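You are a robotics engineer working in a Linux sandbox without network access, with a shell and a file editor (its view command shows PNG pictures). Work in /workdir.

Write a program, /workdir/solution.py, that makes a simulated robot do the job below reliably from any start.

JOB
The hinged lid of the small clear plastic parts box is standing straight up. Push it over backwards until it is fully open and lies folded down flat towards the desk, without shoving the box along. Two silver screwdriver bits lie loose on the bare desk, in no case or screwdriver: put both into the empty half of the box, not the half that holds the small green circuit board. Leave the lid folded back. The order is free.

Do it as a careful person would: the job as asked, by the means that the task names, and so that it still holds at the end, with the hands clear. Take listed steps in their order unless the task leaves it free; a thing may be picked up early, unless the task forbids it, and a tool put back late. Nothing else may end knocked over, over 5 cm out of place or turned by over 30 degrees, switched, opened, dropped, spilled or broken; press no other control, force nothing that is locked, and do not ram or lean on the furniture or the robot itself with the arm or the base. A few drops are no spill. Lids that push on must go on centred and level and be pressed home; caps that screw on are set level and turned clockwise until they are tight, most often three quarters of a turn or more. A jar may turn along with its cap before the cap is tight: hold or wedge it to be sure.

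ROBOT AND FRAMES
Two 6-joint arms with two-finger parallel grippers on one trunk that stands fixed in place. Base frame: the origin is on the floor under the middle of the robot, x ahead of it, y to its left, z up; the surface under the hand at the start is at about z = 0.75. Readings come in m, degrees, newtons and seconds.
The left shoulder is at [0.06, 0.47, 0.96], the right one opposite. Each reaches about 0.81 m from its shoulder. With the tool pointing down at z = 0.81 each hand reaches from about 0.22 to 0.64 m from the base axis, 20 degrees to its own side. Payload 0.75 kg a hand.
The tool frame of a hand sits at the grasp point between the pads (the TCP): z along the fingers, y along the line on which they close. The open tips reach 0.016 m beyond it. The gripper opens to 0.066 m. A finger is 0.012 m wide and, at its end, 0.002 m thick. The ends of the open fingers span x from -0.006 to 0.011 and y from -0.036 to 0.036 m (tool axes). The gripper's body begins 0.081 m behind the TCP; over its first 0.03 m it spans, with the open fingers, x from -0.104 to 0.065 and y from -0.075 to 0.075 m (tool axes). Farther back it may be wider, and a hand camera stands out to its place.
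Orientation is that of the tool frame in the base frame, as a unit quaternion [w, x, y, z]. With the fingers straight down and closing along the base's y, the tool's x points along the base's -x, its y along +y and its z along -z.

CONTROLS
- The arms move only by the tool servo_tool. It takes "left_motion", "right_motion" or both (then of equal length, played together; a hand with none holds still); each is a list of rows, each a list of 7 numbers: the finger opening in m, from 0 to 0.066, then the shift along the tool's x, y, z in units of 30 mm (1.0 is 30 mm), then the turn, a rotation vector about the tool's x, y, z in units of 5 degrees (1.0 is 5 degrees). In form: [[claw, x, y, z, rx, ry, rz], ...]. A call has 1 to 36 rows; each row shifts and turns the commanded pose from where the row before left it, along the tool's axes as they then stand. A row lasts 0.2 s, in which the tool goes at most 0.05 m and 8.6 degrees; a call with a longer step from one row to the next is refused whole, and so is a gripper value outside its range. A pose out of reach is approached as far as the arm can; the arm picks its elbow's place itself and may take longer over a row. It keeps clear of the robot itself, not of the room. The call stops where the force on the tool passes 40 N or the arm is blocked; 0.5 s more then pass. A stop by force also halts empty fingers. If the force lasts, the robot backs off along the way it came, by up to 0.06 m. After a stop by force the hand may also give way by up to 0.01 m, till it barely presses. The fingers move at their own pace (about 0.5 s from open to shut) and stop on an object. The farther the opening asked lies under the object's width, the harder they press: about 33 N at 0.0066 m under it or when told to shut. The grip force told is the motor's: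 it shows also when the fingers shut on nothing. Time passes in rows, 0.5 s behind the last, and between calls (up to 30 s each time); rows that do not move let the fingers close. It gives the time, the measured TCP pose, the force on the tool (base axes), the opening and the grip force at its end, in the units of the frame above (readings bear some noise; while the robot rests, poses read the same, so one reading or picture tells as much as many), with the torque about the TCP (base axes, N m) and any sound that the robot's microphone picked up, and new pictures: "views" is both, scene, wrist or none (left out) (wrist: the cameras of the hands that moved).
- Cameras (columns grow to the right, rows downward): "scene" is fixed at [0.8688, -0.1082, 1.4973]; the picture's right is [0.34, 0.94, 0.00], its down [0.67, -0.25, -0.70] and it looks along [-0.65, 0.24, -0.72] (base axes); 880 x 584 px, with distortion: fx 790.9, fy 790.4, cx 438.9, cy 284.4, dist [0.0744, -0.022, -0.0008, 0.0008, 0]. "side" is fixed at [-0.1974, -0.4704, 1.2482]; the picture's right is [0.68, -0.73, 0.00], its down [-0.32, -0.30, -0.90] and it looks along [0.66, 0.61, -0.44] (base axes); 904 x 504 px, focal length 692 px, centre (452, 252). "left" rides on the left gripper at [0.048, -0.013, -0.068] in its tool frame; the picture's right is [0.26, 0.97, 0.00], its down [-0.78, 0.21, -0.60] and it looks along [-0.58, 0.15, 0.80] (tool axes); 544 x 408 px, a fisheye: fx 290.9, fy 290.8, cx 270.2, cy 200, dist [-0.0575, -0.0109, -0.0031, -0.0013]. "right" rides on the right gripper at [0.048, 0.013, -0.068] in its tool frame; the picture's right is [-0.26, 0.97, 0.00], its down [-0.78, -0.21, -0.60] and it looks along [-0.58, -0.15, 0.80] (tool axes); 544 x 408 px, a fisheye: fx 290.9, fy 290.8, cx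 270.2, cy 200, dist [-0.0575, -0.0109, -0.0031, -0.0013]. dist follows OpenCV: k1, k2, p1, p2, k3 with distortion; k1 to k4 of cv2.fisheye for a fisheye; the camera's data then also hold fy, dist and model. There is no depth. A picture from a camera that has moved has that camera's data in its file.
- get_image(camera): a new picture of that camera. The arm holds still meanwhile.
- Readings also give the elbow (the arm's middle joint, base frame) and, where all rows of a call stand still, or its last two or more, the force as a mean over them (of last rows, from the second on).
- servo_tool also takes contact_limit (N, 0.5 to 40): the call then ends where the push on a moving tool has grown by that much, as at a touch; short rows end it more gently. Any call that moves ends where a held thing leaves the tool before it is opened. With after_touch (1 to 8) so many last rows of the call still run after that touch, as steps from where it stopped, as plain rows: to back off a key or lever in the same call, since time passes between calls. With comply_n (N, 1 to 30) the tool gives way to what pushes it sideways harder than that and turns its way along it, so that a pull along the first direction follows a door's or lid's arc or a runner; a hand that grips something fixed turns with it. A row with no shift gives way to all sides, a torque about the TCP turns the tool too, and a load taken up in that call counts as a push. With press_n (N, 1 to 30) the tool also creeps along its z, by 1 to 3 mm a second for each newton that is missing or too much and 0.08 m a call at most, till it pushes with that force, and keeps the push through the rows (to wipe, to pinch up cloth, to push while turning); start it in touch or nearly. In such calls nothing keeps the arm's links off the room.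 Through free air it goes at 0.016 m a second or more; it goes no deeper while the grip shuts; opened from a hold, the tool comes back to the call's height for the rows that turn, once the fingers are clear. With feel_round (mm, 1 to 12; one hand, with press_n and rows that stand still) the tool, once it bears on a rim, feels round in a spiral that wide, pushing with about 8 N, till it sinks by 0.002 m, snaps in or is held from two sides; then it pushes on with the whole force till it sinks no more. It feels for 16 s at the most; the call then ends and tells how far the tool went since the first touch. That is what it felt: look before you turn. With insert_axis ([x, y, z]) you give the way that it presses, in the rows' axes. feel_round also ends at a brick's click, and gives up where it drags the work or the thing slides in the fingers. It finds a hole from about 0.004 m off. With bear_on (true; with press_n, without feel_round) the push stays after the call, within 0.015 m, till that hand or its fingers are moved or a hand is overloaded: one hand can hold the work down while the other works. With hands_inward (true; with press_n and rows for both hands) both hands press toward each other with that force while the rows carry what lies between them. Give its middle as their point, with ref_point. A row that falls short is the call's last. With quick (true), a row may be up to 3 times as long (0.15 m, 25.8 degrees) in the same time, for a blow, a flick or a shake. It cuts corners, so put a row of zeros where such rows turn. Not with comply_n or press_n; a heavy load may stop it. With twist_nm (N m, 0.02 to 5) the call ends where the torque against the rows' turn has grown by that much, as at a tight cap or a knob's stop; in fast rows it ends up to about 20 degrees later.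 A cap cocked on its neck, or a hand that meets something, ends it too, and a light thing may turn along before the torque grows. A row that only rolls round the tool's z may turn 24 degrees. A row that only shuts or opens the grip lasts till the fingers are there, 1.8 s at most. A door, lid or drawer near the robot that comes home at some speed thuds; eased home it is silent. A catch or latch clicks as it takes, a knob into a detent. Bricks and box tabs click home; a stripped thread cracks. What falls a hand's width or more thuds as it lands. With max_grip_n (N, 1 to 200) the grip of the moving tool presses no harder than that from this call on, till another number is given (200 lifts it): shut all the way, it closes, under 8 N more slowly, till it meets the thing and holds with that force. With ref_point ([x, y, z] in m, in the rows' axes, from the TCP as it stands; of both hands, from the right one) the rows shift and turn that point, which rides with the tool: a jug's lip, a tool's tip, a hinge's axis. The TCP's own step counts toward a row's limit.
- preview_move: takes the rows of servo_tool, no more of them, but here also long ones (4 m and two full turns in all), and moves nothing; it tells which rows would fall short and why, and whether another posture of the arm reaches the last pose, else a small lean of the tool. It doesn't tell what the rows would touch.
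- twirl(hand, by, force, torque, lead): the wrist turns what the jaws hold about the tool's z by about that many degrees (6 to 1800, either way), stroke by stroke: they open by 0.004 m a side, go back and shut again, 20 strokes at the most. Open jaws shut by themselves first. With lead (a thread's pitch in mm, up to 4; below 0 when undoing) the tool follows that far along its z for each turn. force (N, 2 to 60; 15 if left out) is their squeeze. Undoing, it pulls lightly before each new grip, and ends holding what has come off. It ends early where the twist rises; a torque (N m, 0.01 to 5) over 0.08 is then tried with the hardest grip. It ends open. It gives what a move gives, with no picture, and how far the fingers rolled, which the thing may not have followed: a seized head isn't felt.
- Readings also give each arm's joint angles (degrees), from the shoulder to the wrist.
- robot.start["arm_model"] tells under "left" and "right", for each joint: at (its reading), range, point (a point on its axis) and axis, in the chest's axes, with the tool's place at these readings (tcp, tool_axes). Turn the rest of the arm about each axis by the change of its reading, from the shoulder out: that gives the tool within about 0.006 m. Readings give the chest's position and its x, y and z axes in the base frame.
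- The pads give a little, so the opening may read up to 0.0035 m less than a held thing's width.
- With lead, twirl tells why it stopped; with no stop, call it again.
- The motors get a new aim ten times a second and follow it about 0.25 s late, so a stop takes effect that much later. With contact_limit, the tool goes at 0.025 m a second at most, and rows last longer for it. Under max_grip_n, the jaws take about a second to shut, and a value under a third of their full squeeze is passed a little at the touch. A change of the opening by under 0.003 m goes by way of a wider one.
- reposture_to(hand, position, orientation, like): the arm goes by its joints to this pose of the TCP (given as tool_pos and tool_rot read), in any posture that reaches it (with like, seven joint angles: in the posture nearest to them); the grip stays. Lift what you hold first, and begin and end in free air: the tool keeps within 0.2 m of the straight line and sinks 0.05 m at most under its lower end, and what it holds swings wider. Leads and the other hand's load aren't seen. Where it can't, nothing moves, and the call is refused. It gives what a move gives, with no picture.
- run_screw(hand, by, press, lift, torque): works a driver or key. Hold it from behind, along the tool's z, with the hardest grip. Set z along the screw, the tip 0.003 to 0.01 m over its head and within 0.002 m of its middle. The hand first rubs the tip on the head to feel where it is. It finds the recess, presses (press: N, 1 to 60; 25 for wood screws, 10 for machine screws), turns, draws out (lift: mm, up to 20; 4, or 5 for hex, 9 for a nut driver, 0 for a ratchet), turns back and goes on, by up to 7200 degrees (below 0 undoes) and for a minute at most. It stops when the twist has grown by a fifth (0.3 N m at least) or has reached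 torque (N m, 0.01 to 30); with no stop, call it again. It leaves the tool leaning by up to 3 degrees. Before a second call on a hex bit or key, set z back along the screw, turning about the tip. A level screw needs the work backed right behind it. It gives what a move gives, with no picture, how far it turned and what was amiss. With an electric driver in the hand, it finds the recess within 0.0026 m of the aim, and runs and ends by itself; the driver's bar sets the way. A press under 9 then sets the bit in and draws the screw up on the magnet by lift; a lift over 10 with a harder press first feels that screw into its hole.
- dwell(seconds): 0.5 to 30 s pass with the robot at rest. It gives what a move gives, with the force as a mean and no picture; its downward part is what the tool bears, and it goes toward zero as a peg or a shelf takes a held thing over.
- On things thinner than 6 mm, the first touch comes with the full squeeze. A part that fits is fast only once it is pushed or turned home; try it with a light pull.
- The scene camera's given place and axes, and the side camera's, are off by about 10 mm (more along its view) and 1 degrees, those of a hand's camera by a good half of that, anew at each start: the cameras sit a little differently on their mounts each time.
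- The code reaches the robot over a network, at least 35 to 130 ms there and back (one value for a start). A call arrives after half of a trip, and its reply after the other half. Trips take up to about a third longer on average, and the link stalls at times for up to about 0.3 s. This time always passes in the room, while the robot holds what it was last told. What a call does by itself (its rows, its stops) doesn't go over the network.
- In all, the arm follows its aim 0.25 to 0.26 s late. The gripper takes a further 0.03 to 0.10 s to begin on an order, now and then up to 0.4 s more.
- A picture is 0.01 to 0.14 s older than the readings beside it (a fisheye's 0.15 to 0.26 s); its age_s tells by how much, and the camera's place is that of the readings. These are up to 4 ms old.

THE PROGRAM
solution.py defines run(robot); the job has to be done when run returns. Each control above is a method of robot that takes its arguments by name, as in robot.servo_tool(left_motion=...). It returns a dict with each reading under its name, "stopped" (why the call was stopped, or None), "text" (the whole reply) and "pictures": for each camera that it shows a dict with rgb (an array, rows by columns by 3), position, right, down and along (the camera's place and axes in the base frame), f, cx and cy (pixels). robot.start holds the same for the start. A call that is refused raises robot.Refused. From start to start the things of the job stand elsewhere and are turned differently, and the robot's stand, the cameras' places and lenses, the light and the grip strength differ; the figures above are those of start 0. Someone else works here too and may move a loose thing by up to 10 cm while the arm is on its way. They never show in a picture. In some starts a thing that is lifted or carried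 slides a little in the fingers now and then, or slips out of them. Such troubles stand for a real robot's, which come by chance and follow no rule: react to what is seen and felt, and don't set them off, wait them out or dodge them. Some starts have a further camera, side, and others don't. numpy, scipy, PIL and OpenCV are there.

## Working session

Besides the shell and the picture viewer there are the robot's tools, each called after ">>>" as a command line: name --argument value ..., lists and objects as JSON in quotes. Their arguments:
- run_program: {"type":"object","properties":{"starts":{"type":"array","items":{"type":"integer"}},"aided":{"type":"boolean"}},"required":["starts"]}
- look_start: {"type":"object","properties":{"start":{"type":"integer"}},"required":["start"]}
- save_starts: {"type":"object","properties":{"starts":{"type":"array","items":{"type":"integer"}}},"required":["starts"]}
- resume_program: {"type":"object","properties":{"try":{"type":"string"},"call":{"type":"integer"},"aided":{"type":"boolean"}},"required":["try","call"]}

Start 0 reads:
time_s: 0.0
left_tool_pos: [0.3388, 0.1002, 1.0036]
left_tool_rot: [-0.004, 0.002, 1.0, 0.005]
left_force: [0.2, -0.8, 0.3]
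left_torque: [0.04, -0.03, 0.0]
left_gripper_width: 0.0661
left_grasp_force: 0.0
left_joint angles: [52.9, 21.7, 0.0, 70.9, 0.1, 88.2, 52.7]
left_elbow: [0.1617, 0.3388, 1.215]
right_tool_pos: [0.3226, -0.1466, 1.0357]
right_tool_rot: [-0.004, -0.001, 1.0, -0.005]
right_force: [0.6, 0.1, -1.0]
right_torque: [-0.01, 0.0, 0.0]
right_gripper_width: 0.0661
right_grasp_force: 0.1
right_joint angles: [51.0, 11.7, 0.0, 79.5, -0.1, 89.5, 50.8]
right_elbow: [0.1336, -0.3803, 1.243]
chest position: [0.0001, -0.0001, 0.9601]
chest axes: [[1.0, -0.0002, 0.0], [0.0002, 1.0, 0.0], [0.0, 0.0, 1.0]]
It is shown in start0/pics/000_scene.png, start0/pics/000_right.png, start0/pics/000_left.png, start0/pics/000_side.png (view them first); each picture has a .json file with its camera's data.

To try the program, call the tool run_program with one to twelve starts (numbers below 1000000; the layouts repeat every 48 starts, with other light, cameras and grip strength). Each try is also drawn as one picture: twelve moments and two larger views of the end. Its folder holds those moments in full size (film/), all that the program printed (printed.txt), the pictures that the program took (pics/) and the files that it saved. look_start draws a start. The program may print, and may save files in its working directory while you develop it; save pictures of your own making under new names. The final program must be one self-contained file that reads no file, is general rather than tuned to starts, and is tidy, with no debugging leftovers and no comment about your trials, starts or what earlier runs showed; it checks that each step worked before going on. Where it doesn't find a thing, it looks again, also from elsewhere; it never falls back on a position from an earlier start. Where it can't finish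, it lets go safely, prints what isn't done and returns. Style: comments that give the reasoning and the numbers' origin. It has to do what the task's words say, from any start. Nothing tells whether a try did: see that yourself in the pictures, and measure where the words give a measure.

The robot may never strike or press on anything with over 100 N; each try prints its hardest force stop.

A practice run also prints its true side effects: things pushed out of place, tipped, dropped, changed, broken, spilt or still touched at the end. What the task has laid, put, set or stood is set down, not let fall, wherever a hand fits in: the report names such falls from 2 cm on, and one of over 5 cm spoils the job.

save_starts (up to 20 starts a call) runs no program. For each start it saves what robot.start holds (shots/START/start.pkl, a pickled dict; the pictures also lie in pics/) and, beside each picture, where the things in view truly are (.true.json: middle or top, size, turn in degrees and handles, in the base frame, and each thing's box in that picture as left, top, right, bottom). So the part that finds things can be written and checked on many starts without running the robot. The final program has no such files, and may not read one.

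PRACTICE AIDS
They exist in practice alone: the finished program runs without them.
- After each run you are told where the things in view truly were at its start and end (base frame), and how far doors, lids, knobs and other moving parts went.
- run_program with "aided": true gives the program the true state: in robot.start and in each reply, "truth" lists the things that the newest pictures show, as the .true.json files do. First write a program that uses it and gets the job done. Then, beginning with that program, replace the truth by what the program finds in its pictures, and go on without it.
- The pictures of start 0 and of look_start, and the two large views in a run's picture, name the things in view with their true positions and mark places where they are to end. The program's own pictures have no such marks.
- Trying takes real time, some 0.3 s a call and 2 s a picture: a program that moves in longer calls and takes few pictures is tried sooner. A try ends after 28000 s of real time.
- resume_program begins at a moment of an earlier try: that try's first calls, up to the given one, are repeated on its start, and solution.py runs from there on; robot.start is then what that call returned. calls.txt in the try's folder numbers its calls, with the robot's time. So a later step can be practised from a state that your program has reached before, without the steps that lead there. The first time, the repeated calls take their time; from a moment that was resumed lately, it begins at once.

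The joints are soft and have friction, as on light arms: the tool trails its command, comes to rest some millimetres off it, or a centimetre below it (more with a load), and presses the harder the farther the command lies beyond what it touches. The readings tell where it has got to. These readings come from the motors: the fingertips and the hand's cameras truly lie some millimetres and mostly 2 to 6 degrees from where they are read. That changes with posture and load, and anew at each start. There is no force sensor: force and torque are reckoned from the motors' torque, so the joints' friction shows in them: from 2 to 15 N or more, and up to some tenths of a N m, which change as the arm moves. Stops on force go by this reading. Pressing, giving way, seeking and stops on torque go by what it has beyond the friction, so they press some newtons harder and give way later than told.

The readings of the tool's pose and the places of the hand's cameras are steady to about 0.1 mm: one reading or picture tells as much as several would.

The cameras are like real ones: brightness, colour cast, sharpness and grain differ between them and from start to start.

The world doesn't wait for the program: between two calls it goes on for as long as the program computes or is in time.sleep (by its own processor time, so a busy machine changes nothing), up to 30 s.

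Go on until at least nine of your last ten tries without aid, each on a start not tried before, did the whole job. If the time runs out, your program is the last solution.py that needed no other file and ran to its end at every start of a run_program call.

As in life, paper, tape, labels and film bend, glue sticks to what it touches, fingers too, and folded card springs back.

```bash
cd /workdir; ls -laR . | head -50; cat start0/pics/*.json; nproc; free -g; python3 -c "import cv2, scipy, numpy; print(cv2.__version__, scipy.__version__, numpy.__version__)"; python3 --version; pip list 2>/dev/null
```

```text
.:
total 16
drwxr-xr-x  4 agent agent 4096 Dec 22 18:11 .
drwxr-xr-x 22 root  root  4096 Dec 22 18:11 ..
drwxr-xr-x  2 agent agent 4096 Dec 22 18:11 pics
drwxr-xr-x  3 agent agent 4096 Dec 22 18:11 start0

./pics:
total 8
drwxr-xr-x 2 agent agent 4096 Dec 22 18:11 .
drwxr-xr-x 4 agent agent 4096 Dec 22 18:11 ..

./start0:
total 12
drwxr-xr-x 3 agent agent 4096 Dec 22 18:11 .
drwxr-xr-x 4 agent agent 4096 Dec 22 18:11 ..
drwxr-xr-x 2 agent agent 4096 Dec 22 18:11 pics

./start0/pics:
total 2064
drwxr-xr-x 2 agent agent   4096 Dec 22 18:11 .
drwxr-xr-x 3 agent agent   4096 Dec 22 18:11 ..
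-rw-r--r-- 1 agent agent    274 Jan  1  1970 000_left.json
-rw-r--r-- 1 agent agent 352182 Jan  1  1970 000_left.png
-rw-r--r-- 1 agent agent    279 Jan  1  1970 000_right.json
-rw-r--r-- 1 agent agent 338021 Jan  1  1970 000_right.png
-rw-r--r-- 1 agent agent    275 Jan  1  1970 000_scene.json
-rw-r--r-- 1 agent agent 699743 Jan  1  1970 000_scene.png
-rw-r--r-- 1 agent agent    200 Jan  1  1970 000_side.json
-rw-r--r-- 1 agent agent 692696 Jan  1  1970 000_side.png
{"position": [0.2916, 0.0876, 1.073], "right": [-0.255, 0.9668, 0.0128], "down": [0.7814, 0.1983, 0.5916], "along": [0.5695, 0.1609, -0.806], "f": 290.9, "cx": 270.2, "cy": 200.0, "fy": 290.8, "dist": [-0.0575, -0.0109, -0.0031, -0.0013], "model": "fisheye", "age_s": 0.221}{"position": [0.2753, -0.133, 1.1034], "right": [0.2529, 0.9674, -0.0102], "down": [0.7802, -0.1976, 0.5935], "along": [0.5721, -0.1581, -0.8048], "f": 290.9, "cx": 270.2, "cy": 200.0, "fy": 290.8, "dist": [-0.0575, -0.0109, -0.0031, -0.0013], "model": "fisheye", "age_s": 0.188}{"position": [0.8688, -0.1082, 1.4973], "right": [0.3443, 0.9389, 0.0], "down": [0.673, -0.2468, -0.6973], "along": [-0.6546, 0.2401, -0.7168], "f": 790.9, "cx": 438.9, "cy": 284.4, "fy": 790.4, "dist": [0.0744, -0.022, -0.0008, 0.0008, 0], "model": "radial", "age_s": 0.032}{"position": [-0.1974, -0.4704, 1.2482], "right": [0.6782, -0.7348, 0.0], "down": [-0.3222, -0.2973, -0.8988], "along": [0.6605, 0.6096, -0.4384], "f": 692.4, "cx": 452.0, "cy": 252.0, "age_s": 0.039}2
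               total        used        free      shared  buff/cache   available
Mem:               3           0           3           0           0           3
Swap:              0           0           0
4.12.0 1.16.1 2.3.5
Python 3.13.15
```

View /workdir/start0/pics/000_scene.png

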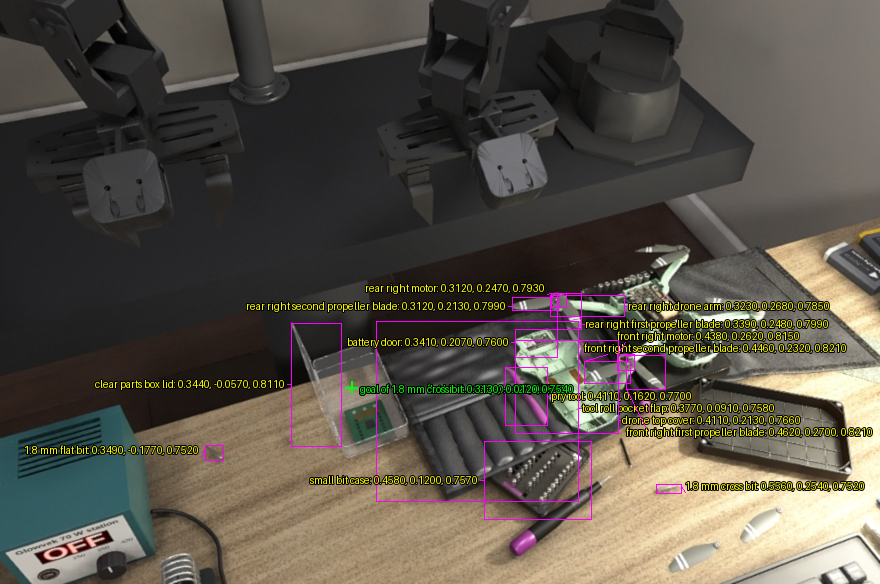

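View /workdir/start0/pics/000_right.png

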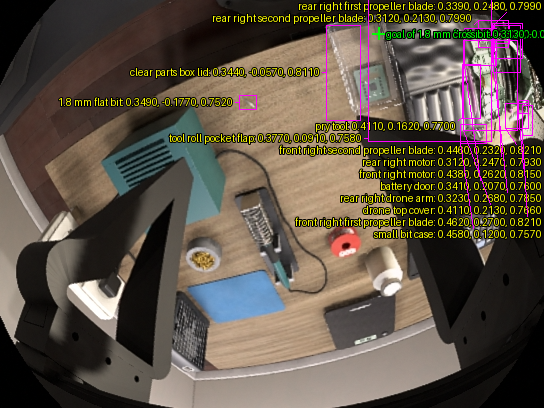

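View /workdir/start0/pics/000_left.png

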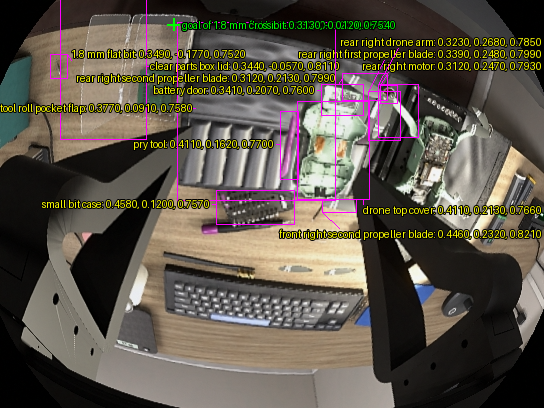

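View /workdir/start0/pics/000_side.png

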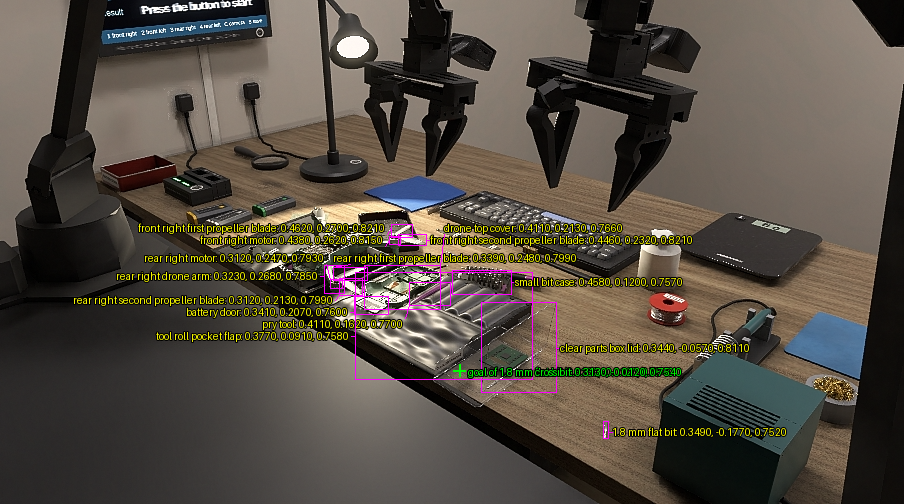

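>>> save_starts --starts '[0,1,2,3,4,5,6,7,8,9,10,11,12,13,14,15,16,17,18,19]'

```text
shots/0: start.pkl, pics/000_scene.true.json, pics/000_right.true.json, pics/000_left.true.json, pics/000_side.true.json
shots/1: start.pkl, pics/000_scene.true.json, pics/000_right.true.json, pics/000_left.true.json, pics/000_side.true.json
shots/2: start.pkl, pics/000_scene.true.json, pics/000_right.true.json, pics/000_left.true.json, pics/000_side.true.json
shots/3: start.pkl, pics/000_scene.true.json, pics/000_right.true.json, pics/000_left.true.json, pics/000_side.true.json
shots/4: start.pkl, pics/000_scene.true.json, pics/000_right.true.json, pics/000_left.true.json, pics/000_side.true.json
shots/5: start.pkl, pics/000_scene.true.json, pics/000_right.true.json, pics/000_left.true.json, pics/000_side.true.json
shots/6: start.pkl, pics/000_scene.true.json, pics/000_right.true.json, pics/000_left.true.json, pics/000_side.true.json
shots/7: start.pkl, pics/000_scene.true.json, pics/000_right.true.json, pics/000_left.true.json, pics/000_side.true.json
shots/8: start.pkl, pics/000_scene.true.json, pics/000_right.true.json, pics/000_left.true.json, pics/000_side.true.json
shots/9: start.pkl, pics/000_scene.true.json, pics/000_right.true.json, pics/000_left.true.json, pics/000_side.true.json
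shots/10: start.pkl, pics/000_scene.true.json, pics/000_right.true.json, pics/000_left.true.json, pics/000_side.true.json
shots/11: start.pkl, pics/000_scene.true.json, pics/000_right.true.json, pics/000_left.true.json, pics/000_side.true.json
shots/12: start.pkl, pics/000_scene.true.json, pics/000_right.true.json, pics/000_left.true.json, pics/000_side.true.json
shots/13: start.pkl, pics/000_scene.true.json, pics/000_right.true.json, pics/000_left.true.json, pics/000_side.true.json
shots/14: start.pkl, pics/000_scene.true.json, pics/000_right.true.json, pics/000_left.true.json, pics/000_side.true.json
shots/15: start.pkl, pics/000_scene.true.json, pics/000_right.true.json, pics/000_left.true.json, pics/000_side.true.json
shots/16: start.pkl, pics/000_scene.true.json, pics/000_right.true.json, pics/000_left.true.json, pics/000_side.true.json
shots/17: start.pkl, pics/000_scene.true.json, pics/000_right.true.json, pics/000_left.true.json, pics/000_side.true.json
shots/18: start.pkl, pics/000_scene.true.json, pics/000_right.true.json, pics/000_left.true.json, pics/000_side.true.json
shots/19: start.pkl, pics/000_scene.true.json, pics/000_right.true.json, pics/000_left.true.json, pics/000_side.true.json
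```

```bash
cd /workdir; ls -R shots/0; cat shots/0/pics/000_scene.true.json; echo; python3 -c "
import pickle
d=pickle.load(open('shots/0/start.pkl','rb'))
for k,v in d.items():
    if k=='pictures':
        for c,p in v.items(): print(c,{a:(b if a!='rgb' else b.shape) for a,b in p.items()})
    else: print(k,v)
"
```

```text
shots/0:
pics
start.pkl

shots/0/pics:
000_left.json
000_left.png
000_left.true.json
000_right.json
000_right.png
000_right.true.json
000_scene.json
000_scene.png
000_scene.true.json
000_side.json
000_side.png
000_side.true.json
{"time_s": 0.0, "things": [{"name": "clear parts box lid", "centre": [0.344, -0.057, 0.811], "handles": [[0.344, -0.062, 0.85]], "moves": "turns", "axis": [1.0, 0.02, 0.0], "pivot": [0.344, -0.051, 0.773], "now": 95.8, "shut_open": [0.0, 170.0], "box": [291, 323, 341, 446]}, {"name": "1.8 mm flat bit", "centre": [0.349, -0.177, 0.752], "size": [0.005, 0.004, 0.026], "yaw": -60.0, "tilt": 90, "foot_top_z": [0.75, 0.754], "box": [205, 445, 223, 460]}, {"name": "clear parts box", "top": [0.313, -0.012, 0.754], "size": [0.056, 0.064], "yaw": -179.0}, {"name": "1.8 mm cross bit", "centre": [0.556, 0.254, 0.752], "size": [0.005, 0.004, 0.026], "yaw": 174.0, "tilt": 90, "foot_top_z": [0.75, 0.754], "box": [656, 484, 681, 493]}, {"name": "rear right second propeller blade", "centre": [0.312, 0.213, 0.799], "moves": "turns", "axis": [-0.01, 0.0, 1.0], "pivot": [0.316, 0.24, 0.8], "now": -0.0, "shut_open": [0.0, 360.0], "box": [512, 297, 558, 310]}, {"name": "front right second propeller blade", "centre": [0.446, 0.232, 0.821], "moves": "turns", "axis": [-0.01, 0.0, 1.0], "pivot": [0.444, 0.258, 0.822], "now": -0.0, "shut_open": [0.0, 360.0], "box": [584, 361, 630, 383]}, {"name": "rear right first propeller blade", "centre": [0.339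, 0.248, 0.799], "moves": "turns", "axis": [0.0, 0.0, 1.0], "pivot": [0.311, 0.248, 0.8], "now": 0.0, "shut_open": [0.0, 360.0], "box": [557, 293, 581, 329]}, {"name": "pry tool", "centre": [0.411, 0.162, 0.77], "size": [0.016, 0.088, 0.005], "yaw": -90.0, "tilt": 0, "foot_top_z": [0.768, 0.773], "box": [505, 367, 547, 425]}, {"name": "tool roll pocket flap", "centre": [0.377, 0.091, 0.758], "moves": "turns", "axis": [-1.0, -0.06, 0.0], "pivot": [0.387, 0.181, 0.758], "now": -0.0, "shut_open": [150.0, 0.0], "box": [376, 321, 578, 501]}, {"name": "rear right motor", "centre": [0.312, 0.247, 0.793], "moves": "turns", "axis": [-0.01, 0.0, 1.0], "pivot": [0.312, 0.247, 0.797], "now": -0.0, "shut_open": [0.0, 360.0], "box": [551, 293, 566, 307]}, {"name": "front right motor", "centre": [0.438, 0.262, 0.815], "moves": "turns", "axis": [-0.01, 0.0, 1.0], "pivot": [0.438, 0.262, 0.818], "now": -0.0, "shut_open": [0.0, 360.0], "box": [617, 354, 634, 370]}, {"name": "battery door", "centre": [0.341, 0.207, 0.76], "moves": "turns", "axis": [-0.09, 1.0, 0.0], "pivot": [0.353, 0.227, 0.761], "now": -0.0, "shut_open": [75.0, 0.0], "box": [515, 329, 557, 357]}, {"name": "rear right drone arm", "centre": [0.323, 0.268, 0.785], "handles": [[0.316, 0.259, 0.784]], "moves": "turns", "axis": [-0.01, 0.0, 1.0], "pivot": [0.345, 0.313, 0.783], "now": -0.0, "shut_open": [0.0, 100.0], "box": [550, 295, 624, 316]}, {"name": "drone top cover", "centre": [0.411, 0.213, 0.766], "size": [0.078, 0.128, 0.014], "yaw": 97.0, "tilt": 180, "foot_top_z": [0.758, 0.773], "box": [515, 340, 618, 433]}, {"name": "front right first propeller blade", "centre": [0.462, 0.27, 0.821], "moves": "turns", "axis": [0.0, 0.0, 1.0], "pivot": [0.438, 0.265, 0.822], "now": -0.0, "shut_open": [0.0, 360.0], "box": [626, 355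, 665, 389]}, {"name": "small bit case", "centre": [0.458, 0.12, 0.757], "size": [0.092, 0.148, 0.014], "yaw": -61.0, "tilt": 0, "foot_top_z": [0.75, 0.764], "box": [484, 441, 591, 519]}]}
stopped None
text time_s: 0.0
left_tool_pos: [0.3388, 0.1002, 1.0036]
left_tool_rot: [-0.004, 0.002, 1.0, 0.005]
left_force: [0.2, -0.8, 0.3]
left_torque: [0.04, -0.03, 0.0]
left_gripper_width: 0.0661
left_grasp_force: 0.0
left_joint angles: [52.9, 21.7, 0.0, 70.9, 0.1, 88.2, 52.7]
left_elbow: [0.1617, 0.3388, 1.215]
right_tool_pos: [0.3226, -0.1466, 1.0357]
right_tool_rot: [-0.004, -0.001, 1.0, -0.005]
right_force: [0.6, 0.1, -1.0]
right_torque: [-0.01, 0.0, 0.0]
right_gripper_width: 0.0661
right_grasp_force: 0.1
right_joint angles: [51.0, 11.7, 0.0, 79.5, -0.1, 89.5, 50.8]
right_elbow: [0.1336, -0.3803, 1.243]
chest position: [0.0001, -0.0001, 0.9601]
chest axes: [[1.0, -0.0002, 0.0], [0.0002, 1.0, 0.0], [0.0, 0.0, 1.0]]
time_s 0.0
left_tool_pos [0.3388, 0.1002, 1.0036]
left_tool_rot [-0.004, 0.002, 1.0, 0.005]
left_force [0.2, -0.8, 0.3]
left_torque [0.04, -0.03, 0.0]
left_gripper_width 0.0661
left_grasp_force 0.0
left_joint angles [52.9, 21.7, 0.0, 70.9, 0.1, 88.2, 52.7]
left_elbow [0.1617, 0.3388, 1.215]
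right_tool_pos [0.3226, -0.1466, 1.0357]
right_tool_rot [-0.004, -0.001, 1.0, -0.005]
right_force [0.6, 0.1, -1.0]
right_torque [-0.01, 0.0, 0.0]
right_gripper_width 0.0661
right_grasp_force 0.1
right_joint angles [51.0, 11.7, 0.0, 79.5, -0.1, 89.5, 50.8]
right_elbow [0.1336, -0.3803, 1.243]
chest position [0.0001, -0.0001, 0.9601]
chest axes [[1.0, -0.0002, 0.0], [0.0002, 1.0, 0.0], [0.0, 0.0, 1.0]]
scene {'position': array([ 0.8688, -0.1082,  1.4973]), 'right': array([0.3443, 0.9389, 0.    ]), 'down': array([ 0.673 , -0.2468, -0.6973]), 'along': array([-0.6546,  0.2401, -0.7168]), 'f': 790.9, 'cx': 438.9, 'cy': 284.4, 'fy': 790.4, 'dist': array([ 0.0744, -0.022 , -0.0008,  0.0008,  0.    ]), 'model': 'radial', 'age_s': 0.032, 'rgb': (584, 880, 3)}
right {'position': array([ 0.2753, -0.133 ,  1.1034]), 'right': array([ 0.2529,  0.9674, -0.0102]), 'down': array([ 0.7802, -0.1976,  0.5935]), 'along': array([ 0.5721, -0.1581, -0.8048]), 'f': 290.9, 'cx': 270.2, 'cy': 200.0, 'fy': 290.8, 'dist': array([-0.0575, -0.0109, -0.0031, -0.0013]), 'model': 'fisheye', 'age_s': 0.188, 'rgb': (408, 544, 3)}
left {'position': array([0.2916, 0.0876, 1.073 ]), 'right': array([-0.255 ,  0.9668,  0.0128]), 'down': array([0.7814, 0.1983, 0.5916]), 'along': array([ 0.5695,  0.1609, -0.806 ]), 'f': 290.9, 'cx': 270.2, 'cy': 200.0, 'fy': 290.8, 'dist': array([-0.0575, -0.0109, -0.0031, -0.0013]), 'model': 'fisheye', 'age_s': 0.221, 'rgb': (408, 544, 3)}
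side {'position': array([-0.1974, -0.4704,  1.2482]), 'right': array([ 0.6782, -0.7348,  0.    ]), 'down': array([-0.3222, -0.2973, -0.8988]), 'along': array([ 0.6605,  0.6096, -0.4384]), 'f': 692.4, 'cx': 452.0, 'cy': 252.0, 'age_s': 0.039, 'rgb': (504, 904, 3)}
arm_model {'left': {'at': [52.93, 21.68, 0.0, 70.9, 0.11, 88.21, 52.73], 'range': [[-175.0, 175.0], [-104.0, 70.0], [0.0, 0.0], [2.0, 178.0], [-175.0, 175.0], [-105.0, 126.0], [-175.0, 175.0]], 'point': [[0.06, 0.47, -0.048], [0.06, 0.47, 0.0], [0.06, 0.47, 0.0], [0.1602, 0.3374, 0.2568], [0.2806, 0.178, 0.2478], [0.3408, 0.0983, 0.2433], [0.3398, 0.0993, 0.1386]], 'axis': [[0.0, 0.0, -1.0], [0.7979, 0.6028, 0.0], [0.0, 0.0, 0.0], [0.7979, 0.6028, 0.0], [-0.6022, 0.7971, 0.0449], [0.7978, 0.6029, -0.0019], [0.0097, -0.0097, 0.9999]], 'slides': [False, False, False, False, False, False, False], 'tcp': [0.339, 0.1003, 0.0436], 'tool_axes': [[-1.0, 0.0025, 0.0089], [0.0026, 1.0, 0.0097], [-0.0089, 0.0097, -0.9999]]}, 'right': {'at': [50.96, 11.67, 0.0, 79.55, -0.06, 89.48, 50.81], 'range': [[-175.0, 175.0], [-104.0, 70.0], [0.0, 0.0], [2.0, 178.0], [-175.0, 175.0], [-105.0, 126.0], [-175.0, 175.0]], 'point': [[0.06, -0.47, -0.0481], [0.06, -0.47, 0.0], [0.06, -0.47, 0.0], [0.135, -0.3776, 0.2817], [0.2609, -0.2223, 0.2775], [0.3239, -0.1446, 0.2754], [0.3232, -0.1457, 0.1706]], 'axis': [[0.0, 0.0, 1.0], [-0.7767, 0.6299, 0.0], [0.0, 0.0, 0.0], [-0.7767, 0.6299, 0.0], [0.6298, 0.7765, -0.0213], [-0.7767, 0.6299, -0.001], [-0.0069, -0.0101, -0.9999]], 'slides': [False, False, False, False, False, False, False], 'tcp': [0.3226, -0.1466, 0.0756], 'tool_axes': [[-1.0, -0.0017, 0.0062], [-0.0018, 0.9999, -0.0101], [-0.0061, -0.0101, -0.9999]]}}
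```

View /workdir/shots/0/pics/000_scene.png

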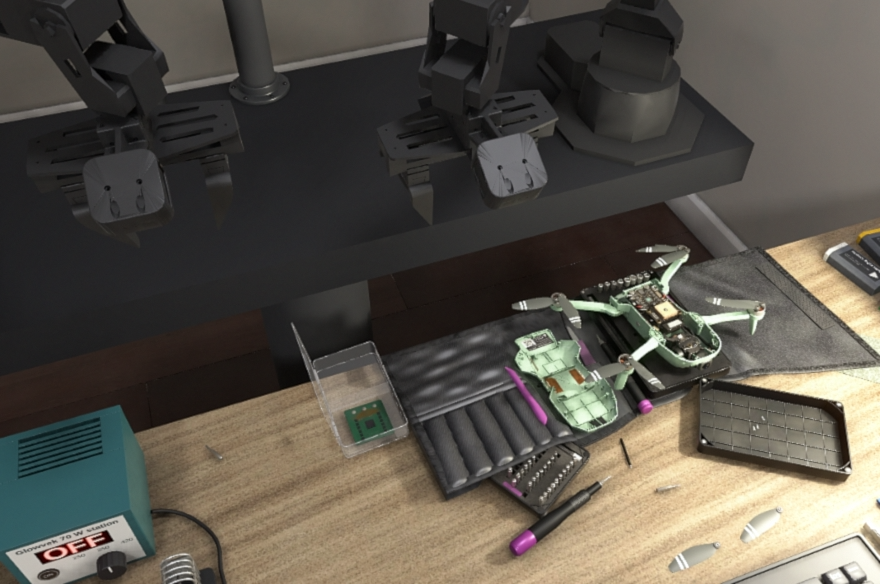

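```bash
cd /workdir; cat > summ.py <<'E'
import json,glob,pickle,os,sys
for s in sorted(int(x) for x in os.listdir('shots')):
    d=pickle.load(open(f'shots/{s}/start.pkl','rb'))
    T={}
    for f in glob.glob(f'shots/{s}/pics/*.true.json'):
        for t in json.load(open(f))['things']:
            T.setdefault(t['name'],t)
    sc=[t['name'] for t in json.load(open(f'shots/{s}/pics/000_scene.true.json'))['things']]
    print(s,[c for c in ('scene','side','left','right') if c in d], d['scene']['position'], d['scene']['rgb'].shape,d['scene']['f'], 'chest',d['chest position'])
    for n,t in T.items():
        if 'bit' in n and 'case' not in n or 'parts' in n:
            print('    ',n,{k:v for k,v in t.items() if k not in('name','moves','shut_open')}, '' if n in sc else 'NOT IN SCENE')
E
python3 summ.py
```

```text
Traceback (most recent call last):
  File "/workdir/summ.py", line 9, in <module>
    print(s,[c for c in ('scene','side','left','right') if c in d], d['scene']['position'], d['scene']['rgb'].shape,d['scene']['f'], 'chest',d['chest position'])
                                                                    ~^^^^^^^^^
KeyError: 'scene'
```

```bash
cd /workdir; mkdir -p tmp; python3 -c "
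import cv2,numpy as np
for k in range(0,20,4):
    ims=[cv2.resize(cv2.imread(f'shots/{s}/pics/000_scene.png'),(880,584)) for s in range(k,k+4)]
    cv2.imwrite(f'tmp/m{k}.png',np.vstack([np.hstack(ims[:2]),np.hstack(ims[2:])]))
"
```

```text
(no output)
```

```bash
cd /workdir; sed -i "s/\[c for c in ('scene','side','left','right') if c in d\], d\['scene'\]\['position'\], d\['scene'\]\['rgb'\].shape,d\['scene'\]\['f'\]/list(d['pictures']), d['pictures']['scene']['position'], d['pictures']['scene']['rgb'].shape,d['pictures']['scene']['f']/" summ.py; python3 summ.py
```

```text
0 ['scene', 'right', 'left', 'side'] [ 0.8688 -0.1082  1.4973] (584, 880, 3) 790.9 chest [0.0001, -0.0001, 0.9601]
     clear parts box lid {'centre': [0.344, -0.057, 0.811], 'handles': [[0.344, -0.062, 0.85]], 'axis': [1.0, 0.02, 0.0], 'pivot': [0.344, -0.051, 0.773], 'now': 95.8, 'box': [481, 302, 556, 392]} 
     1.8 mm flat bit {'centre': [0.349, -0.177, 0.752], 'size': [0.005, 0.004, 0.026], 'yaw': -60.0, 'tilt': 90, 'foot_top_z': [0.75, 0.754], 'box': [603, 421, 608, 438]} 
     clear parts box {'top': [0.313, -0.012, 0.754], 'size': [0.056, 0.064], 'yaw': -179.0} 
     1.8 mm cross bit {'centre': [0.556, 0.254, 0.752], 'size': [0.005, 0.004, 0.026], 'yaw': 174.0, 'tilt': 90, 'foot_top_z': [0.75, 0.754]} 
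1 ['scene', 'right', 'left', 'side'] [-0.1566 -0.3123  1.4857] (584, 880, 3) 790.9 chest [-0.0002, -0.0, 0.96]
     clear parts box lid {'centre': [0.393, -0.148, 0.811], 'handles': [[0.393, -0.151, 0.851]], 'axis': [1.0, 0.03, 0.0], 'pivot': [0.393, -0.145, 0.773], 'now': 94.8, 'box': [279, 317, 318, 422]} 
     1.8 mm flat bit {'centre': [0.349, -0.177, 0.752], 'size': [0.005, 0.004, 0.026], 'yaw': -60.0, 'tilt': 90, 'foot_top_z': [0.75, 0.754], 'box': [255, 406, 273, 414]} 
     clear parts box {'top': [0.362, -0.108, 0.752], 'size': [0.056, 0.064], 'yaw': -178.0} 
     1.8 mm cross bit {'centre': [0.556, 0.254, 0.752], 'size': [0.005, 0.004, 0.026], 'yaw': 174.0, 'tilt': 90, 'foot_top_z': [0.75, 0.754], 'box': [706, 415, 729, 422]} 
2 ['scene', 'right', 'left', 'side'] [-0.1794 -0.4732  1.3177] (584, 880, 3) 790.9 chest [-0.0001, 0.0, 0.96]
     clear parts box lid {'centre': [0.348, -0.087, 0.811], 'handles': [[0.349, -0.09, 0.851]], 'axis': [0.93, 0.38, 0.0], 'pivot': [0.346, -0.084, 0.773], 'now': 94.8, 'box': [337, 245, 358, 332]} 
     1.8 mm flat bit {'centre': [0.299, -0.177, 0.752], 'size': [0.005, 0.004, 0.026], 'yaw': -60.0, 'tilt': 90, 'foot_top_z': [0.75, 0.754]} 
     clear parts box {'top': [0.304, -0.06, 0.752], 'size': [0.056, 0.064], 'yaw': -158.0} 
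     1.8 mm cross bit {'centre': [0.506, 0.254, 0.752], 'size': [0.005, 0.004, 0.026], 'yaw': 174.0, 'tilt': 90, 'foot_top_z': [0.75, 0.754], 'box': [565, 456, 592, 467]} 
     3.2 mm hex bit {'centre': [0.443, 0.104, 0.765], 'size': [0.005, 0.004, 0.026], 'yaw': -61.0, 'tilt': 0, 'foot_top_z': [0.752, 0.778]} 
     2.7 mm hex bit {'centre': [0.439, 0.132, 0.765], 'size': [0.005, 0.004, 0.026], 'yaw': -61.0, 'tilt': 0, 'foot_top_z': [0.752, 0.778], 'box': [479, 376, 483, 390]} 
     3.1 mm star bit {'centre': [0.442, 0.126, 0.765], 'size': [0.005, 0.004, 0.026], 'yaw': -61.0, 'tilt': 0, 'foot_top_z': [0.752, 0.778], 'box': [474, 377, 477, 391]} 
     3.2 mm star bit {'centre': [0.445, 0.12, 0.765], 'size': [0.005, 0.004, 0.026], 'yaw': -61.0, 'tilt': 0, 'foot_top_z': [0.752, 0.778], 'box': [468, 377, 471, 391]} 
3 ['scene', 'right', 'left', 'side'] [1.1227 0.4371 1.6578] (584, 880, 3) 790.9 chest [-0.0001, -0.0001, 0.96]
     clear parts box lid {'centre': [0.425, -0.037, 0.811], 'handles': [[0.422, -0.036, 0.851]], 'axis': [-0.09, -1.0, 0.0], 'pivot': [0.429, -0.037, 0.773], 'now': 94.8, 'box': [337, 305, 458, 390]} 
     1.8 mm flat bit {'centre': [0.349, -0.177, 0.752], 'size': [0.005, 0.004, 0.026], 'yaw': -60.0, 'tilt': 90, 'foot_top_z': [0.75, 0.754], 'box': [241, 394, 260, 402]} 
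     clear parts box {'top': [0.469, -0.011, 0.752], 'size': [0.056, 0.064], 'yaw': 85.0} 
     1.8 mm cross bit {'centre': [0.556, 0.254, 0.752], 'size': [0.005, 0.004, 0.026], 'yaw': 174.0, 'tilt': 90, 'foot_top_z': [0.75, 0.754], 'box': [691, 390, 711, 396]} 
4 ['scene', 'right', 'left', 'side'] [0.876  0.1366 1.4605] (584, 880, 3) 624.3 chest [0.0001, 0.0, 0.9599]
     clear parts box lid {'centre': [0.265, -0.135, 0.811], 'handles': [[0.264, -0.137, 0.851]], 'axis': [0.76, -0.65, 0.0], 'pivot': [0.268, -0.132, 0.773], 'now': 95.1, 'box': [395, 303, 498, 373]} 
     1.8 mm flat bit {'centre': [0.299, -0.227, 0.752], 'size': [0.005, 0.004, 0.026], 'yaw': -60.0, 'tilt': 90, 'foot_top_z': [0.75, 0.754], 'box': [494, 412, 510, 425]} 
     clear parts box {'top': [0.27, -0.084, 0.752], 'size': [0.056, 0.064], 'yaw': 139.0} 
     1.8 mm cross bit {'centre': [0.506, 0.204, 0.752], 'size': [0.005, 0.004, 0.026], 'yaw': 174.0, 'tilt': 90, 'foot_top_z': [0.75, 0.754]} 
     3.2 mm hex bit {'centre': [0.443, 0.054, 0.765], 'size': [0.005, 0.004, 0.026], 'yaw': -61.0, 'tilt': 0, 'foot_top_z': [0.752, 0.778]} 
     3.9 mm flat bit {'centre': [0.452, 0.059, 0.765], 'size': [0.005, 0.004, 0.026], 'yaw': -61.0, 'tilt': 0, 'foot_top_z': [0.752, 0.778]} 
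     3.7 mm flat bit {'centre': [0.449, 0.064, 0.765], 'size': [0.005, 0.004, 0.026], 'yaw': -61.0, 'tilt': 0, 'foot_top_z': [0.752, 0.778]} 
     3.2 mm star bit {'centre': [0.445, 0.07, 0.765], 'size': [0.005, 0.004, 0.026], 'yaw': -61.0, 'tilt': 0, 'foot_top_z': [0.752, 0.778]} 
     4 mm cross bit {'centre': [0.455, 0.053, 0.765], 'size': [0.005, 0.004, 0.026], 'yaw': -61.0, 'tilt': 0, 'foot_top_z': [0.752, 0.778]} 
     3.1 mm star bit {'centre': [0.442, 0.076, 0.765], 'size': [0.005, 0.004, 0.026], 'yaw': -61.0, 'tilt': 0, 'foot_top_z': [0.752, 0.778]} 
     2.7 mm hex bit {'centre': [0.439, 0.082, 0.765], 'size': [0.005, 0.004, 0.026], 'yaw': -61.0, 'tilt': 0, 'foot_top_z': [0.752, 0.778]} 
5 ['scene', 'right', 'left', 'side'] [0.8693 0.0211 1.5516] (584, 880, 3) 772.9 chest [0.0, 0.0001, 0.9599]
     clear parts box lid {'centre': [0.419, -0.082, 0.811], 'handles': [[0.419, -0.085, 0.851]], 'axis': [1.0, 0.04, 0.0], 'pivot': [0.419, -0.079, 0.773], 'now': 94.8, 'box': [382, 261, 402, 329]} 
     1.8 mm flat bit {'centre': [0.349, -0.177, 0.752], 'size': [0.005, 0.004, 0.026], 'yaw': -60.0, 'tilt': 90, 'foot_top_z': [0.75, 0.754]} 
     clear parts box {'top': [0.388, -0.042, 0.752], 'size': [0.056, 0.064], 'yaw': -178.0} 
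     1.8 mm cross bit {'centre': [0.556, 0.254, 0.752], 'size': [0.005, 0.004, 0.026], 'yaw': 174.0, 'tilt': 90, 'foot_top_z': [0.75, 0.754], 'box': [591, 382, 609, 386]} 
6 ['scene', 'right', 'left', 'side'] [0.8336 0.0921 1.5559] (584, 880, 3) 748.5 chest [-0.0001, -0.0, 0.9597]
     clear parts box lid {'centre': [0.403, 0.024, 0.811], 'handles': [[0.401, 0.026, 0.851]], 'axis': [-0.54, -0.84, 0.0], 'pivot': [0.406, 0.022, 0.773], 'now': 94.8, 'box': [385, 244, 409, 310]} 
     1.8 mm flat bit {'centre': [0.349, -0.127, 0.752], 'size': [0.005, 0.004, 0.026], 'yaw': -60.0, 'tilt': 90, 'foot_top_z': [0.75, 0.754]} 
     clear parts box {'top': [0.454, 0.027, 0.752], 'size': [0.056, 0.064], 'yaw': 57.0} 
     1.8 mm cross bit {'centre': [0.556, 0.304, 0.752], 'size': [0.005, 0.004, 0.026], 'yaw': 174.0, 'tilt': 90, 'foot_top_z': [0.75, 0.754], 'box': [476, 399, 492, 408]} 
7 ['scene', 'right', 'left', 'side'] [-0.1494 -0.4558  1.379 ] (584, 880, 3) 790.9 chest [0.0001, 0.0001, 0.96]
     clear parts box lid {'centre': [0.31, -0.054, 0.811], 'handles': [[0.31, -0.052, 0.851]], 'axis': [-0.99, 0.13, 0.0], 'pivot': [0.309, -0.057, 0.773], 'now': 94.0, 'box': [331, 264, 367, 362]} 
     1.8 mm flat bit {'centre': [0.299, -0.177, 0.752], 'size': [0.005, 0.004, 0.026], 'yaw': -60.0, 'tilt': 90, 'foot_top_z': [0.75, 0.754], 'box': [257, 339, 263, 350]} 
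     clear parts box {'top': [0.334, -0.099, 0.752], 'size': [0.056, 0.064], 'yaw': -7.0} 
     1.8 mm cross bit {'centre': [0.506, 0.254, 0.752], 'size': [0.005, 0.004, 0.026], 'yaw': 174.0, 'tilt': 90, 'foot_top_z': [0.75, 0.754], 'box': [617, 468, 645, 474]} 
8 ['scene', 'right', 'left', 'side'] [ 0.9034 -0.4148  1.3993] (584, 880, 3) 790.9 chest [0.0, 0.0001, 0.9599]
     clear parts box lid {'centre': [0.414, -0.13, 0.811], 'handles': [[0.412, -0.132, 0.851]], 'axis': [0.82, -0.57, 0.0], 'pivot': [0.416, -0.127, 0.773], 'now': 94.8, 'box': [294, 253, 381, 341]} 
     1.8 mm flat bit {'centre': [0.399, -0.227, 0.752], 'size': [0.005, 0.004, 0.026], 'yaw': -60.0, 'tilt': 90, 'foot_top_z': [0.75, 0.754], 'box': [267, 327, 274, 337]} 
     clear parts box {'top': [0.413, -0.079, 0.752], 'size': [0.056, 0.064], 'yaw': 145.0} 
     1.8 mm cross bit {'centre': [0.606, 0.204, 0.752], 'size': [0.005, 0.004, 0.026], 'yaw': 174.0, 'tilt': 90, 'foot_top_z': [0.75, 0.754], 'box': [641, 450, 671, 457]} 
9 ['scene', 'right', 'left', 'side'] [ 0.9509 -0.07    1.4059] (584, 880, 3) 790.9 chest [0.0001, 0.0, 0.96]
     clear parts box lid {'centre': [0.331, -0.079, 0.811], 'handles': [[0.331, -0.081, 0.851]], 'axis': [0.97, -0.24, 0.0], 'pivot': [0.332, -0.075, 0.773], 'now': 94.8, 'box': [456, 310, 568, 373]} 
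     1.8 mm flat bit {'centre': [0.299, -0.127, 0.752], 'size': [0.005, 0.004, 0.026], 'yaw': -60.0, 'tilt': 90, 'foot_top_z': [0.75, 0.754], 'box': [495, 408, 510, 421]} 
     clear parts box {'top': [0.312, -0.031, 0.752], 'size': [0.056, 0.064], 'yaw': 166.0} 
     1.8 mm cross bit {'centre': [0.506, 0.304, 0.752], 'size': [0.005, 0.004, 0.026], 'yaw': 174.0, 'tilt': 90, 'foot_top_z': [0.75, 0.754]} 
     3.2 mm hex bit {'centre': [0.443, 0.154, 0.765], 'size': [0.005, 0.004, 0.026], 'yaw': -61.0, 'tilt': 0, 'foot_top_z': [0.752, 0.778]} 
     2.7 mm hex bit {'centre': [0.439, 0.182, 0.765], 'size': [0.005, 0.004, 0.026], 'yaw': -61.0, 'tilt': 0, 'foot_top_z': [0.752, 0.778]} 
     3.1 mm star bit {'centre': [0.442, 0.176, 0.765], 'size': [0.005, 0.004, 0.026], 'yaw': -61.0, 'tilt': 0, 'foot_top_z': [0.752, 0.778]} 
10 ['scene', 'right', 'left', 'side'] [ 1.0018 -0.1759  1.3554] (584, 880, 3) 790.9 chest [-0.0, 0.0001, 0.96]
     clear parts box lid {'centre': [0.372, -0.148, 0.811], 'handles': [[0.372, -0.15, 0.851]], 'axis': [0.94, 0.35, 0.0], 'pivot': [0.37, -0.144, 0.773], 'now': 95.0, 'box': [503, 292, 526, 395]} 
     1.8 mm flat bit {'centre': [0.349, -0.227, 0.752], 'size': [0.005, 0.004, 0.026], 'yaw': -60.0, 'tilt': 90, 'foot_top_z': [0.75, 0.754], 'box': [560, 407, 565, 423]} 
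     clear parts box {'top': [0.329, -0.119, 0.752], 'size': [0.056, 0.064], 'yaw': -159.0} 
     1.8 mm cross bit {'centre': [0.556, 0.204, 0.752], 'size': [0.005, 0.004, 0.026], 'yaw': 174.0, 'tilt': 90, 'foot_top_z': [0.75, 0.754]} 
11 ['scene', 'right', 'left', 'side'] [1.0316 0.1098 1.873 ] (584, 880, 3) 790.9 chest [0.0001, -0.0001, 0.9599]
     clear parts box lid {'centre': [0.401, -0.084, 0.811], 'handles': [[0.398, -0.085, 0.851]], 'axis': [0.3, -0.95, 0.0], 'pivot': [0.404, -0.083, 0.773], 'now': 94.8, 'box': [273, 299, 373, 402]} 
     1.8 mm flat bit {'centre': [0.399, -0.177, 0.752], 'size': [0.005, 0.004, 0.026], 'yaw': -60.0, 'tilt': 90, 'foot_top_z': [0.75, 0.754], 'box': [238, 416, 258, 426]} 
     clear parts box {'top': [0.431, -0.043, 0.752], 'size': [0.056, 0.064], 'yaw': 108.0} 
     1.8 mm cross bit {'centre': [0.606, 0.254, 0.752], 'size': [0.005, 0.004, 0.026], 'yaw': 174.0, 'tilt': 90, 'foot_top_z': [0.75, 0.754], 'box': [674, 388, 694, 396]} 
12 ['scene', 'right', 'left', 'side'] [ 0.8981 -0.1451  1.445 ] (584, 880, 3) 790.9 chest [0.0003, 0.0, 0.9599]
     clear parts box lid {'centre': [0.426, 0.015, 0.811], 'handles': [[0.429, 0.016, 0.851]], 'axis': [-0.42, 0.91, 0.0], 'pivot': [0.423, 0.014, 0.773], 'now': 94.8, 'box': [425, 232, 451, 318]} 
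     1.8 mm flat bit {'centre': [0.349, -0.127, 0.752], 'size': [0.005, 0.004, 0.026], 'yaw': -60.0, 'tilt': 90, 'foot_top_z': [0.75, 0.754], 'box': [498, 271, 514, 275]} 
     clear parts box {'top': [0.401, -0.029, 0.752], 'size': [0.056, 0.064], 'yaw': -65.0} 
     1.8 mm cross bit {'centre': [0.556, 0.304, 0.752], 'size': [0.005, 0.004, 0.026], 'yaw': 174.0, 'tilt': 90, 'foot_top_z': [0.75, 0.754], 'box': [249, 425, 264, 442]} 
13 ['scene', 'right', 'left', 'side'] [0.9208 0.0235 1.4641] (584, 880, 3) 744.8 chest [-0.0001, -0.0, 0.96]
     clear parts box lid {'centre': [0.369, 0.002, 0.811], 'handles': [[0.37, 0.005, 0.851]], 'axis': [-0.94, 0.35, 0.0], 'pivot': [0.368, -0.001, 0.773], 'now': 95.1, 'box': [426, 278, 447, 348]} 
     1.8 mm flat bit {'centre': [0.349, -0.177, 0.752], 'size': [0.005, 0.004, 0.026], 'yaw': -60.0, 'tilt': 90, 'foot_top_z': [0.75, 0.754], 'box': [327, 368, 342, 373]} 
     clear parts box {'top': [0.382, -0.047, 0.752], 'size': [0.056, 0.064], 'yaw': -21.0} 
     1.8 mm cross bit {'centre': [0.556, 0.254, 0.752], 'size': [0.005, 0.004, 0.026], 'yaw': 174.0, 'tilt': 90, 'foot_top_z': [0.75, 0.754]} 
14 ['scene', 'right', 'left', 'side'] [ 1.0066 -0.2545  1.3169] (584, 880, 3) 790.9 chest [-0.0001, 0.0, 0.96]
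     clear parts box lid {'centre': [0.386, -0.039, 0.811], 'handles': [[0.385, -0.036, 0.851]], 'axis': [-0.92, -0.38, 0.0], 'pivot': [0.388, -0.042, 0.773], 'now': 95.0, 'box': [377, 242, 390, 323]} 
     1.8 mm flat bit {'centre': [0.399, -0.177, 0.752], 'size': [0.005, 0.004, 0.026], 'yaw': -60.0, 'tilt': 90, 'foot_top_z': [0.75, 0.754]} 
     clear parts box {'top': [0.43, -0.066, 0.752], 'size': [0.056, 0.064], 'yaw': 22.0} 
     1.8 mm cross bit {'centre': [0.606, 0.254, 0.752], 'size': [0.005, 0.004, 0.026], 'yaw': 174.0, 'tilt': 90, 'foot_top_z': [0.75, 0.754], 'box': [541, 457, 569, 469]} 
15 ['scene', 'right', 'left', 'side'] [0.7017 0.5015 1.5044] (584, 880, 3) 588.5 chest [0.0001, 0.0, 0.9599]
     clear parts box lid {'centre': [0.385, 0.042, 0.811], 'handles': [[0.385, 0.045, 0.851]], 'axis': [-1.0, -0.04, 0.0], 'pivot': [0.385, 0.039, 0.773], 'now': 94.8, 'box': [397, 301, 445, 396]} 
     1.8 mm flat bit {'centre': [0.349, -0.127, 0.752], 'size': [0.005, 0.004, 0.026], 'yaw': -60.0, 'tilt': 90, 'foot_top_z': [0.75, 0.754], 'box': [252, 404, 269, 412]} 
     clear parts box {'top': [0.416, 0.002, 0.752], 'size': [0.056, 0.064], 'yaw': 2.0} 
     1.8 mm cross bit {'centre': [0.556, 0.304, 0.752], 'size': [0.005, 0.004, 0.026], 'yaw': 174.0, 'tilt': 90, 'foot_top_z': [0.75, 0.754], 'box': [701, 415, 724, 421]} 
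16 ['scene', 'right', 'left', 'side'] [1.1571 0.3215 1.6731] (584, 880, 3) 790.9 chest [0.0001, 0.0001, 0.9601]
     clear parts box lid {'centre': [0.425, -0.065, 0.811], 'handles': [[0.425, -0.068, 0.851]], 'axis': [1.0, 0.04, 0.0], 'pivot': [0.425, -0.062, 0.773], 'now': 94.8, 'box': [294, 261, 357, 349]} 
     1.8 mm flat bit {'centre': [0.349, -0.177, 0.752], 'size': [0.005, 0.004, 0.026], 'yaw': -60.0, 'tilt': 90, 'foot_top_z': [0.75, 0.754]} 
     clear parts box {'top': [0.394, -0.025, 0.752], 'size': [0.056, 0.064], 'yaw': -178.0} 
     1.8 mm cross bit {'centre': [0.556, 0.254, 0.752], 'size': [0.005, 0.004, 0.026], 'yaw': 174.0, 'tilt': 90, 'foot_top_z': [0.75, 0.754], 'box': [541, 453, 569, 463]} 
17 ['scene', 'right', 'left', 'side'] [0.8983 0.0547 1.5376] (584, 880, 3) 697.7 chest [0.0, -0.0001, 0.9601]
     clear parts box lid {'centre': [0.341, -0.008, 0.811], 'handles': [[0.339, -0.009, 0.851]], 'axis': [0.25, -0.97, 0.0], 'pivot': [0.345, -0.008, 0.773], 'now': 95.1, 'box': [332, 291, 406, 385]} 
     1.8 mm flat bit {'centre': [0.399, -0.127, 0.752], 'size': [0.005, 0.004, 0.026], 'yaw': -60.0, 'tilt': 90, 'foot_top_z': [0.75, 0.754], 'box': [308, 434, 329, 440]} 
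     clear parts box {'top': [0.374, 0.031, 0.752], 'size': [0.056, 0.064], 'yaw': 104.0} 
     1.8 mm cross bit {'centre': [0.606, 0.304, 0.752], 'size': [0.005, 0.004, 0.026], 'yaw': 174.0, 'tilt': 90, 'foot_top_z': [0.75, 0.754], 'box': [710, 367, 724, 375]} 
18 ['scene', 'right', 'left', 'side'] [-0.0662 -0.3785  1.5106] (584, 880, 3) 790.9 chest [0.0001, 0.0001, 0.96]
     clear parts box lid {'centre': [0.353, -0.018, 0.811], 'handles': [[0.355, -0.016, 0.851]], 'axis': [-0.75, 0.67, 0.0], 'pivot': [0.351, -0.02, 0.773], 'now': 94.8, 'box': [332, 280, 410, 378]} 
     1.8 mm flat bit {'centre': [0.299, -0.177, 0.752], 'size': [0.005, 0.004, 0.026], 'yaw': -60.0, 'tilt': 90, 'foot_top_z': [0.75, 0.754], 'box': [233, 357, 244, 367]} 
     clear parts box {'top': [0.348, -0.069, 0.752], 'size': [0.056, 0.064], 'yaw': -42.0} 
     1.8 mm cross bit {'centre': [0.506, 0.254, 0.752], 'size': [0.005, 0.004, 0.026], 'yaw': 174.0, 'tilt': 90, 'foot_top_z': [0.75, 0.754], 'box': [648, 429, 675, 434]} 
19 ['scene', 'right', 'left', 'side'] [ 0.7542 -0.1436  1.5426] (584, 880, 3) 790.9 chest [0.0001, 0.0, 0.96]
     clear parts box lid {'centre': [0.336, -0.013, 0.811], 'handles': [[0.336, -0.01, 0.851]], 'axis': [-0.98, 0.18, 0.0], 'pivot': [0.335, -0.016, 0.773], 'now': 94.8, 'box': [446, 283, 529, 364]} 
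     1.8 mm flat bit {'centre': [0.299, -0.177, 0.752], 'size': [0.005, 0.004, 0.026], 'yaw': -60.0, 'tilt': 90, 'foot_top_z': [0.75, 0.754], 'box': [585, 417, 590, 428]} 
     clear parts box {'top': [0.358, -0.059, 0.752], 'size': [0.056, 0.064], 'yaw': -10.0} 
     1.8 mm cross bit {'centre': [0.506, 0.254, 0.752], 'size': [0.005, 0.004, 0.026], 'yaw': 174.0, 'tilt': 90, 'foot_top_z': [0.75, 0.754]} 
     3.5 mm hex bit {'centre': [0.455, 0.171, 0.765], 'size': [0.005, 0.004, 0.026], 'yaw': -61.0, 'tilt': 0, 'foot_top_z': [0.752, 0.778]} 
```

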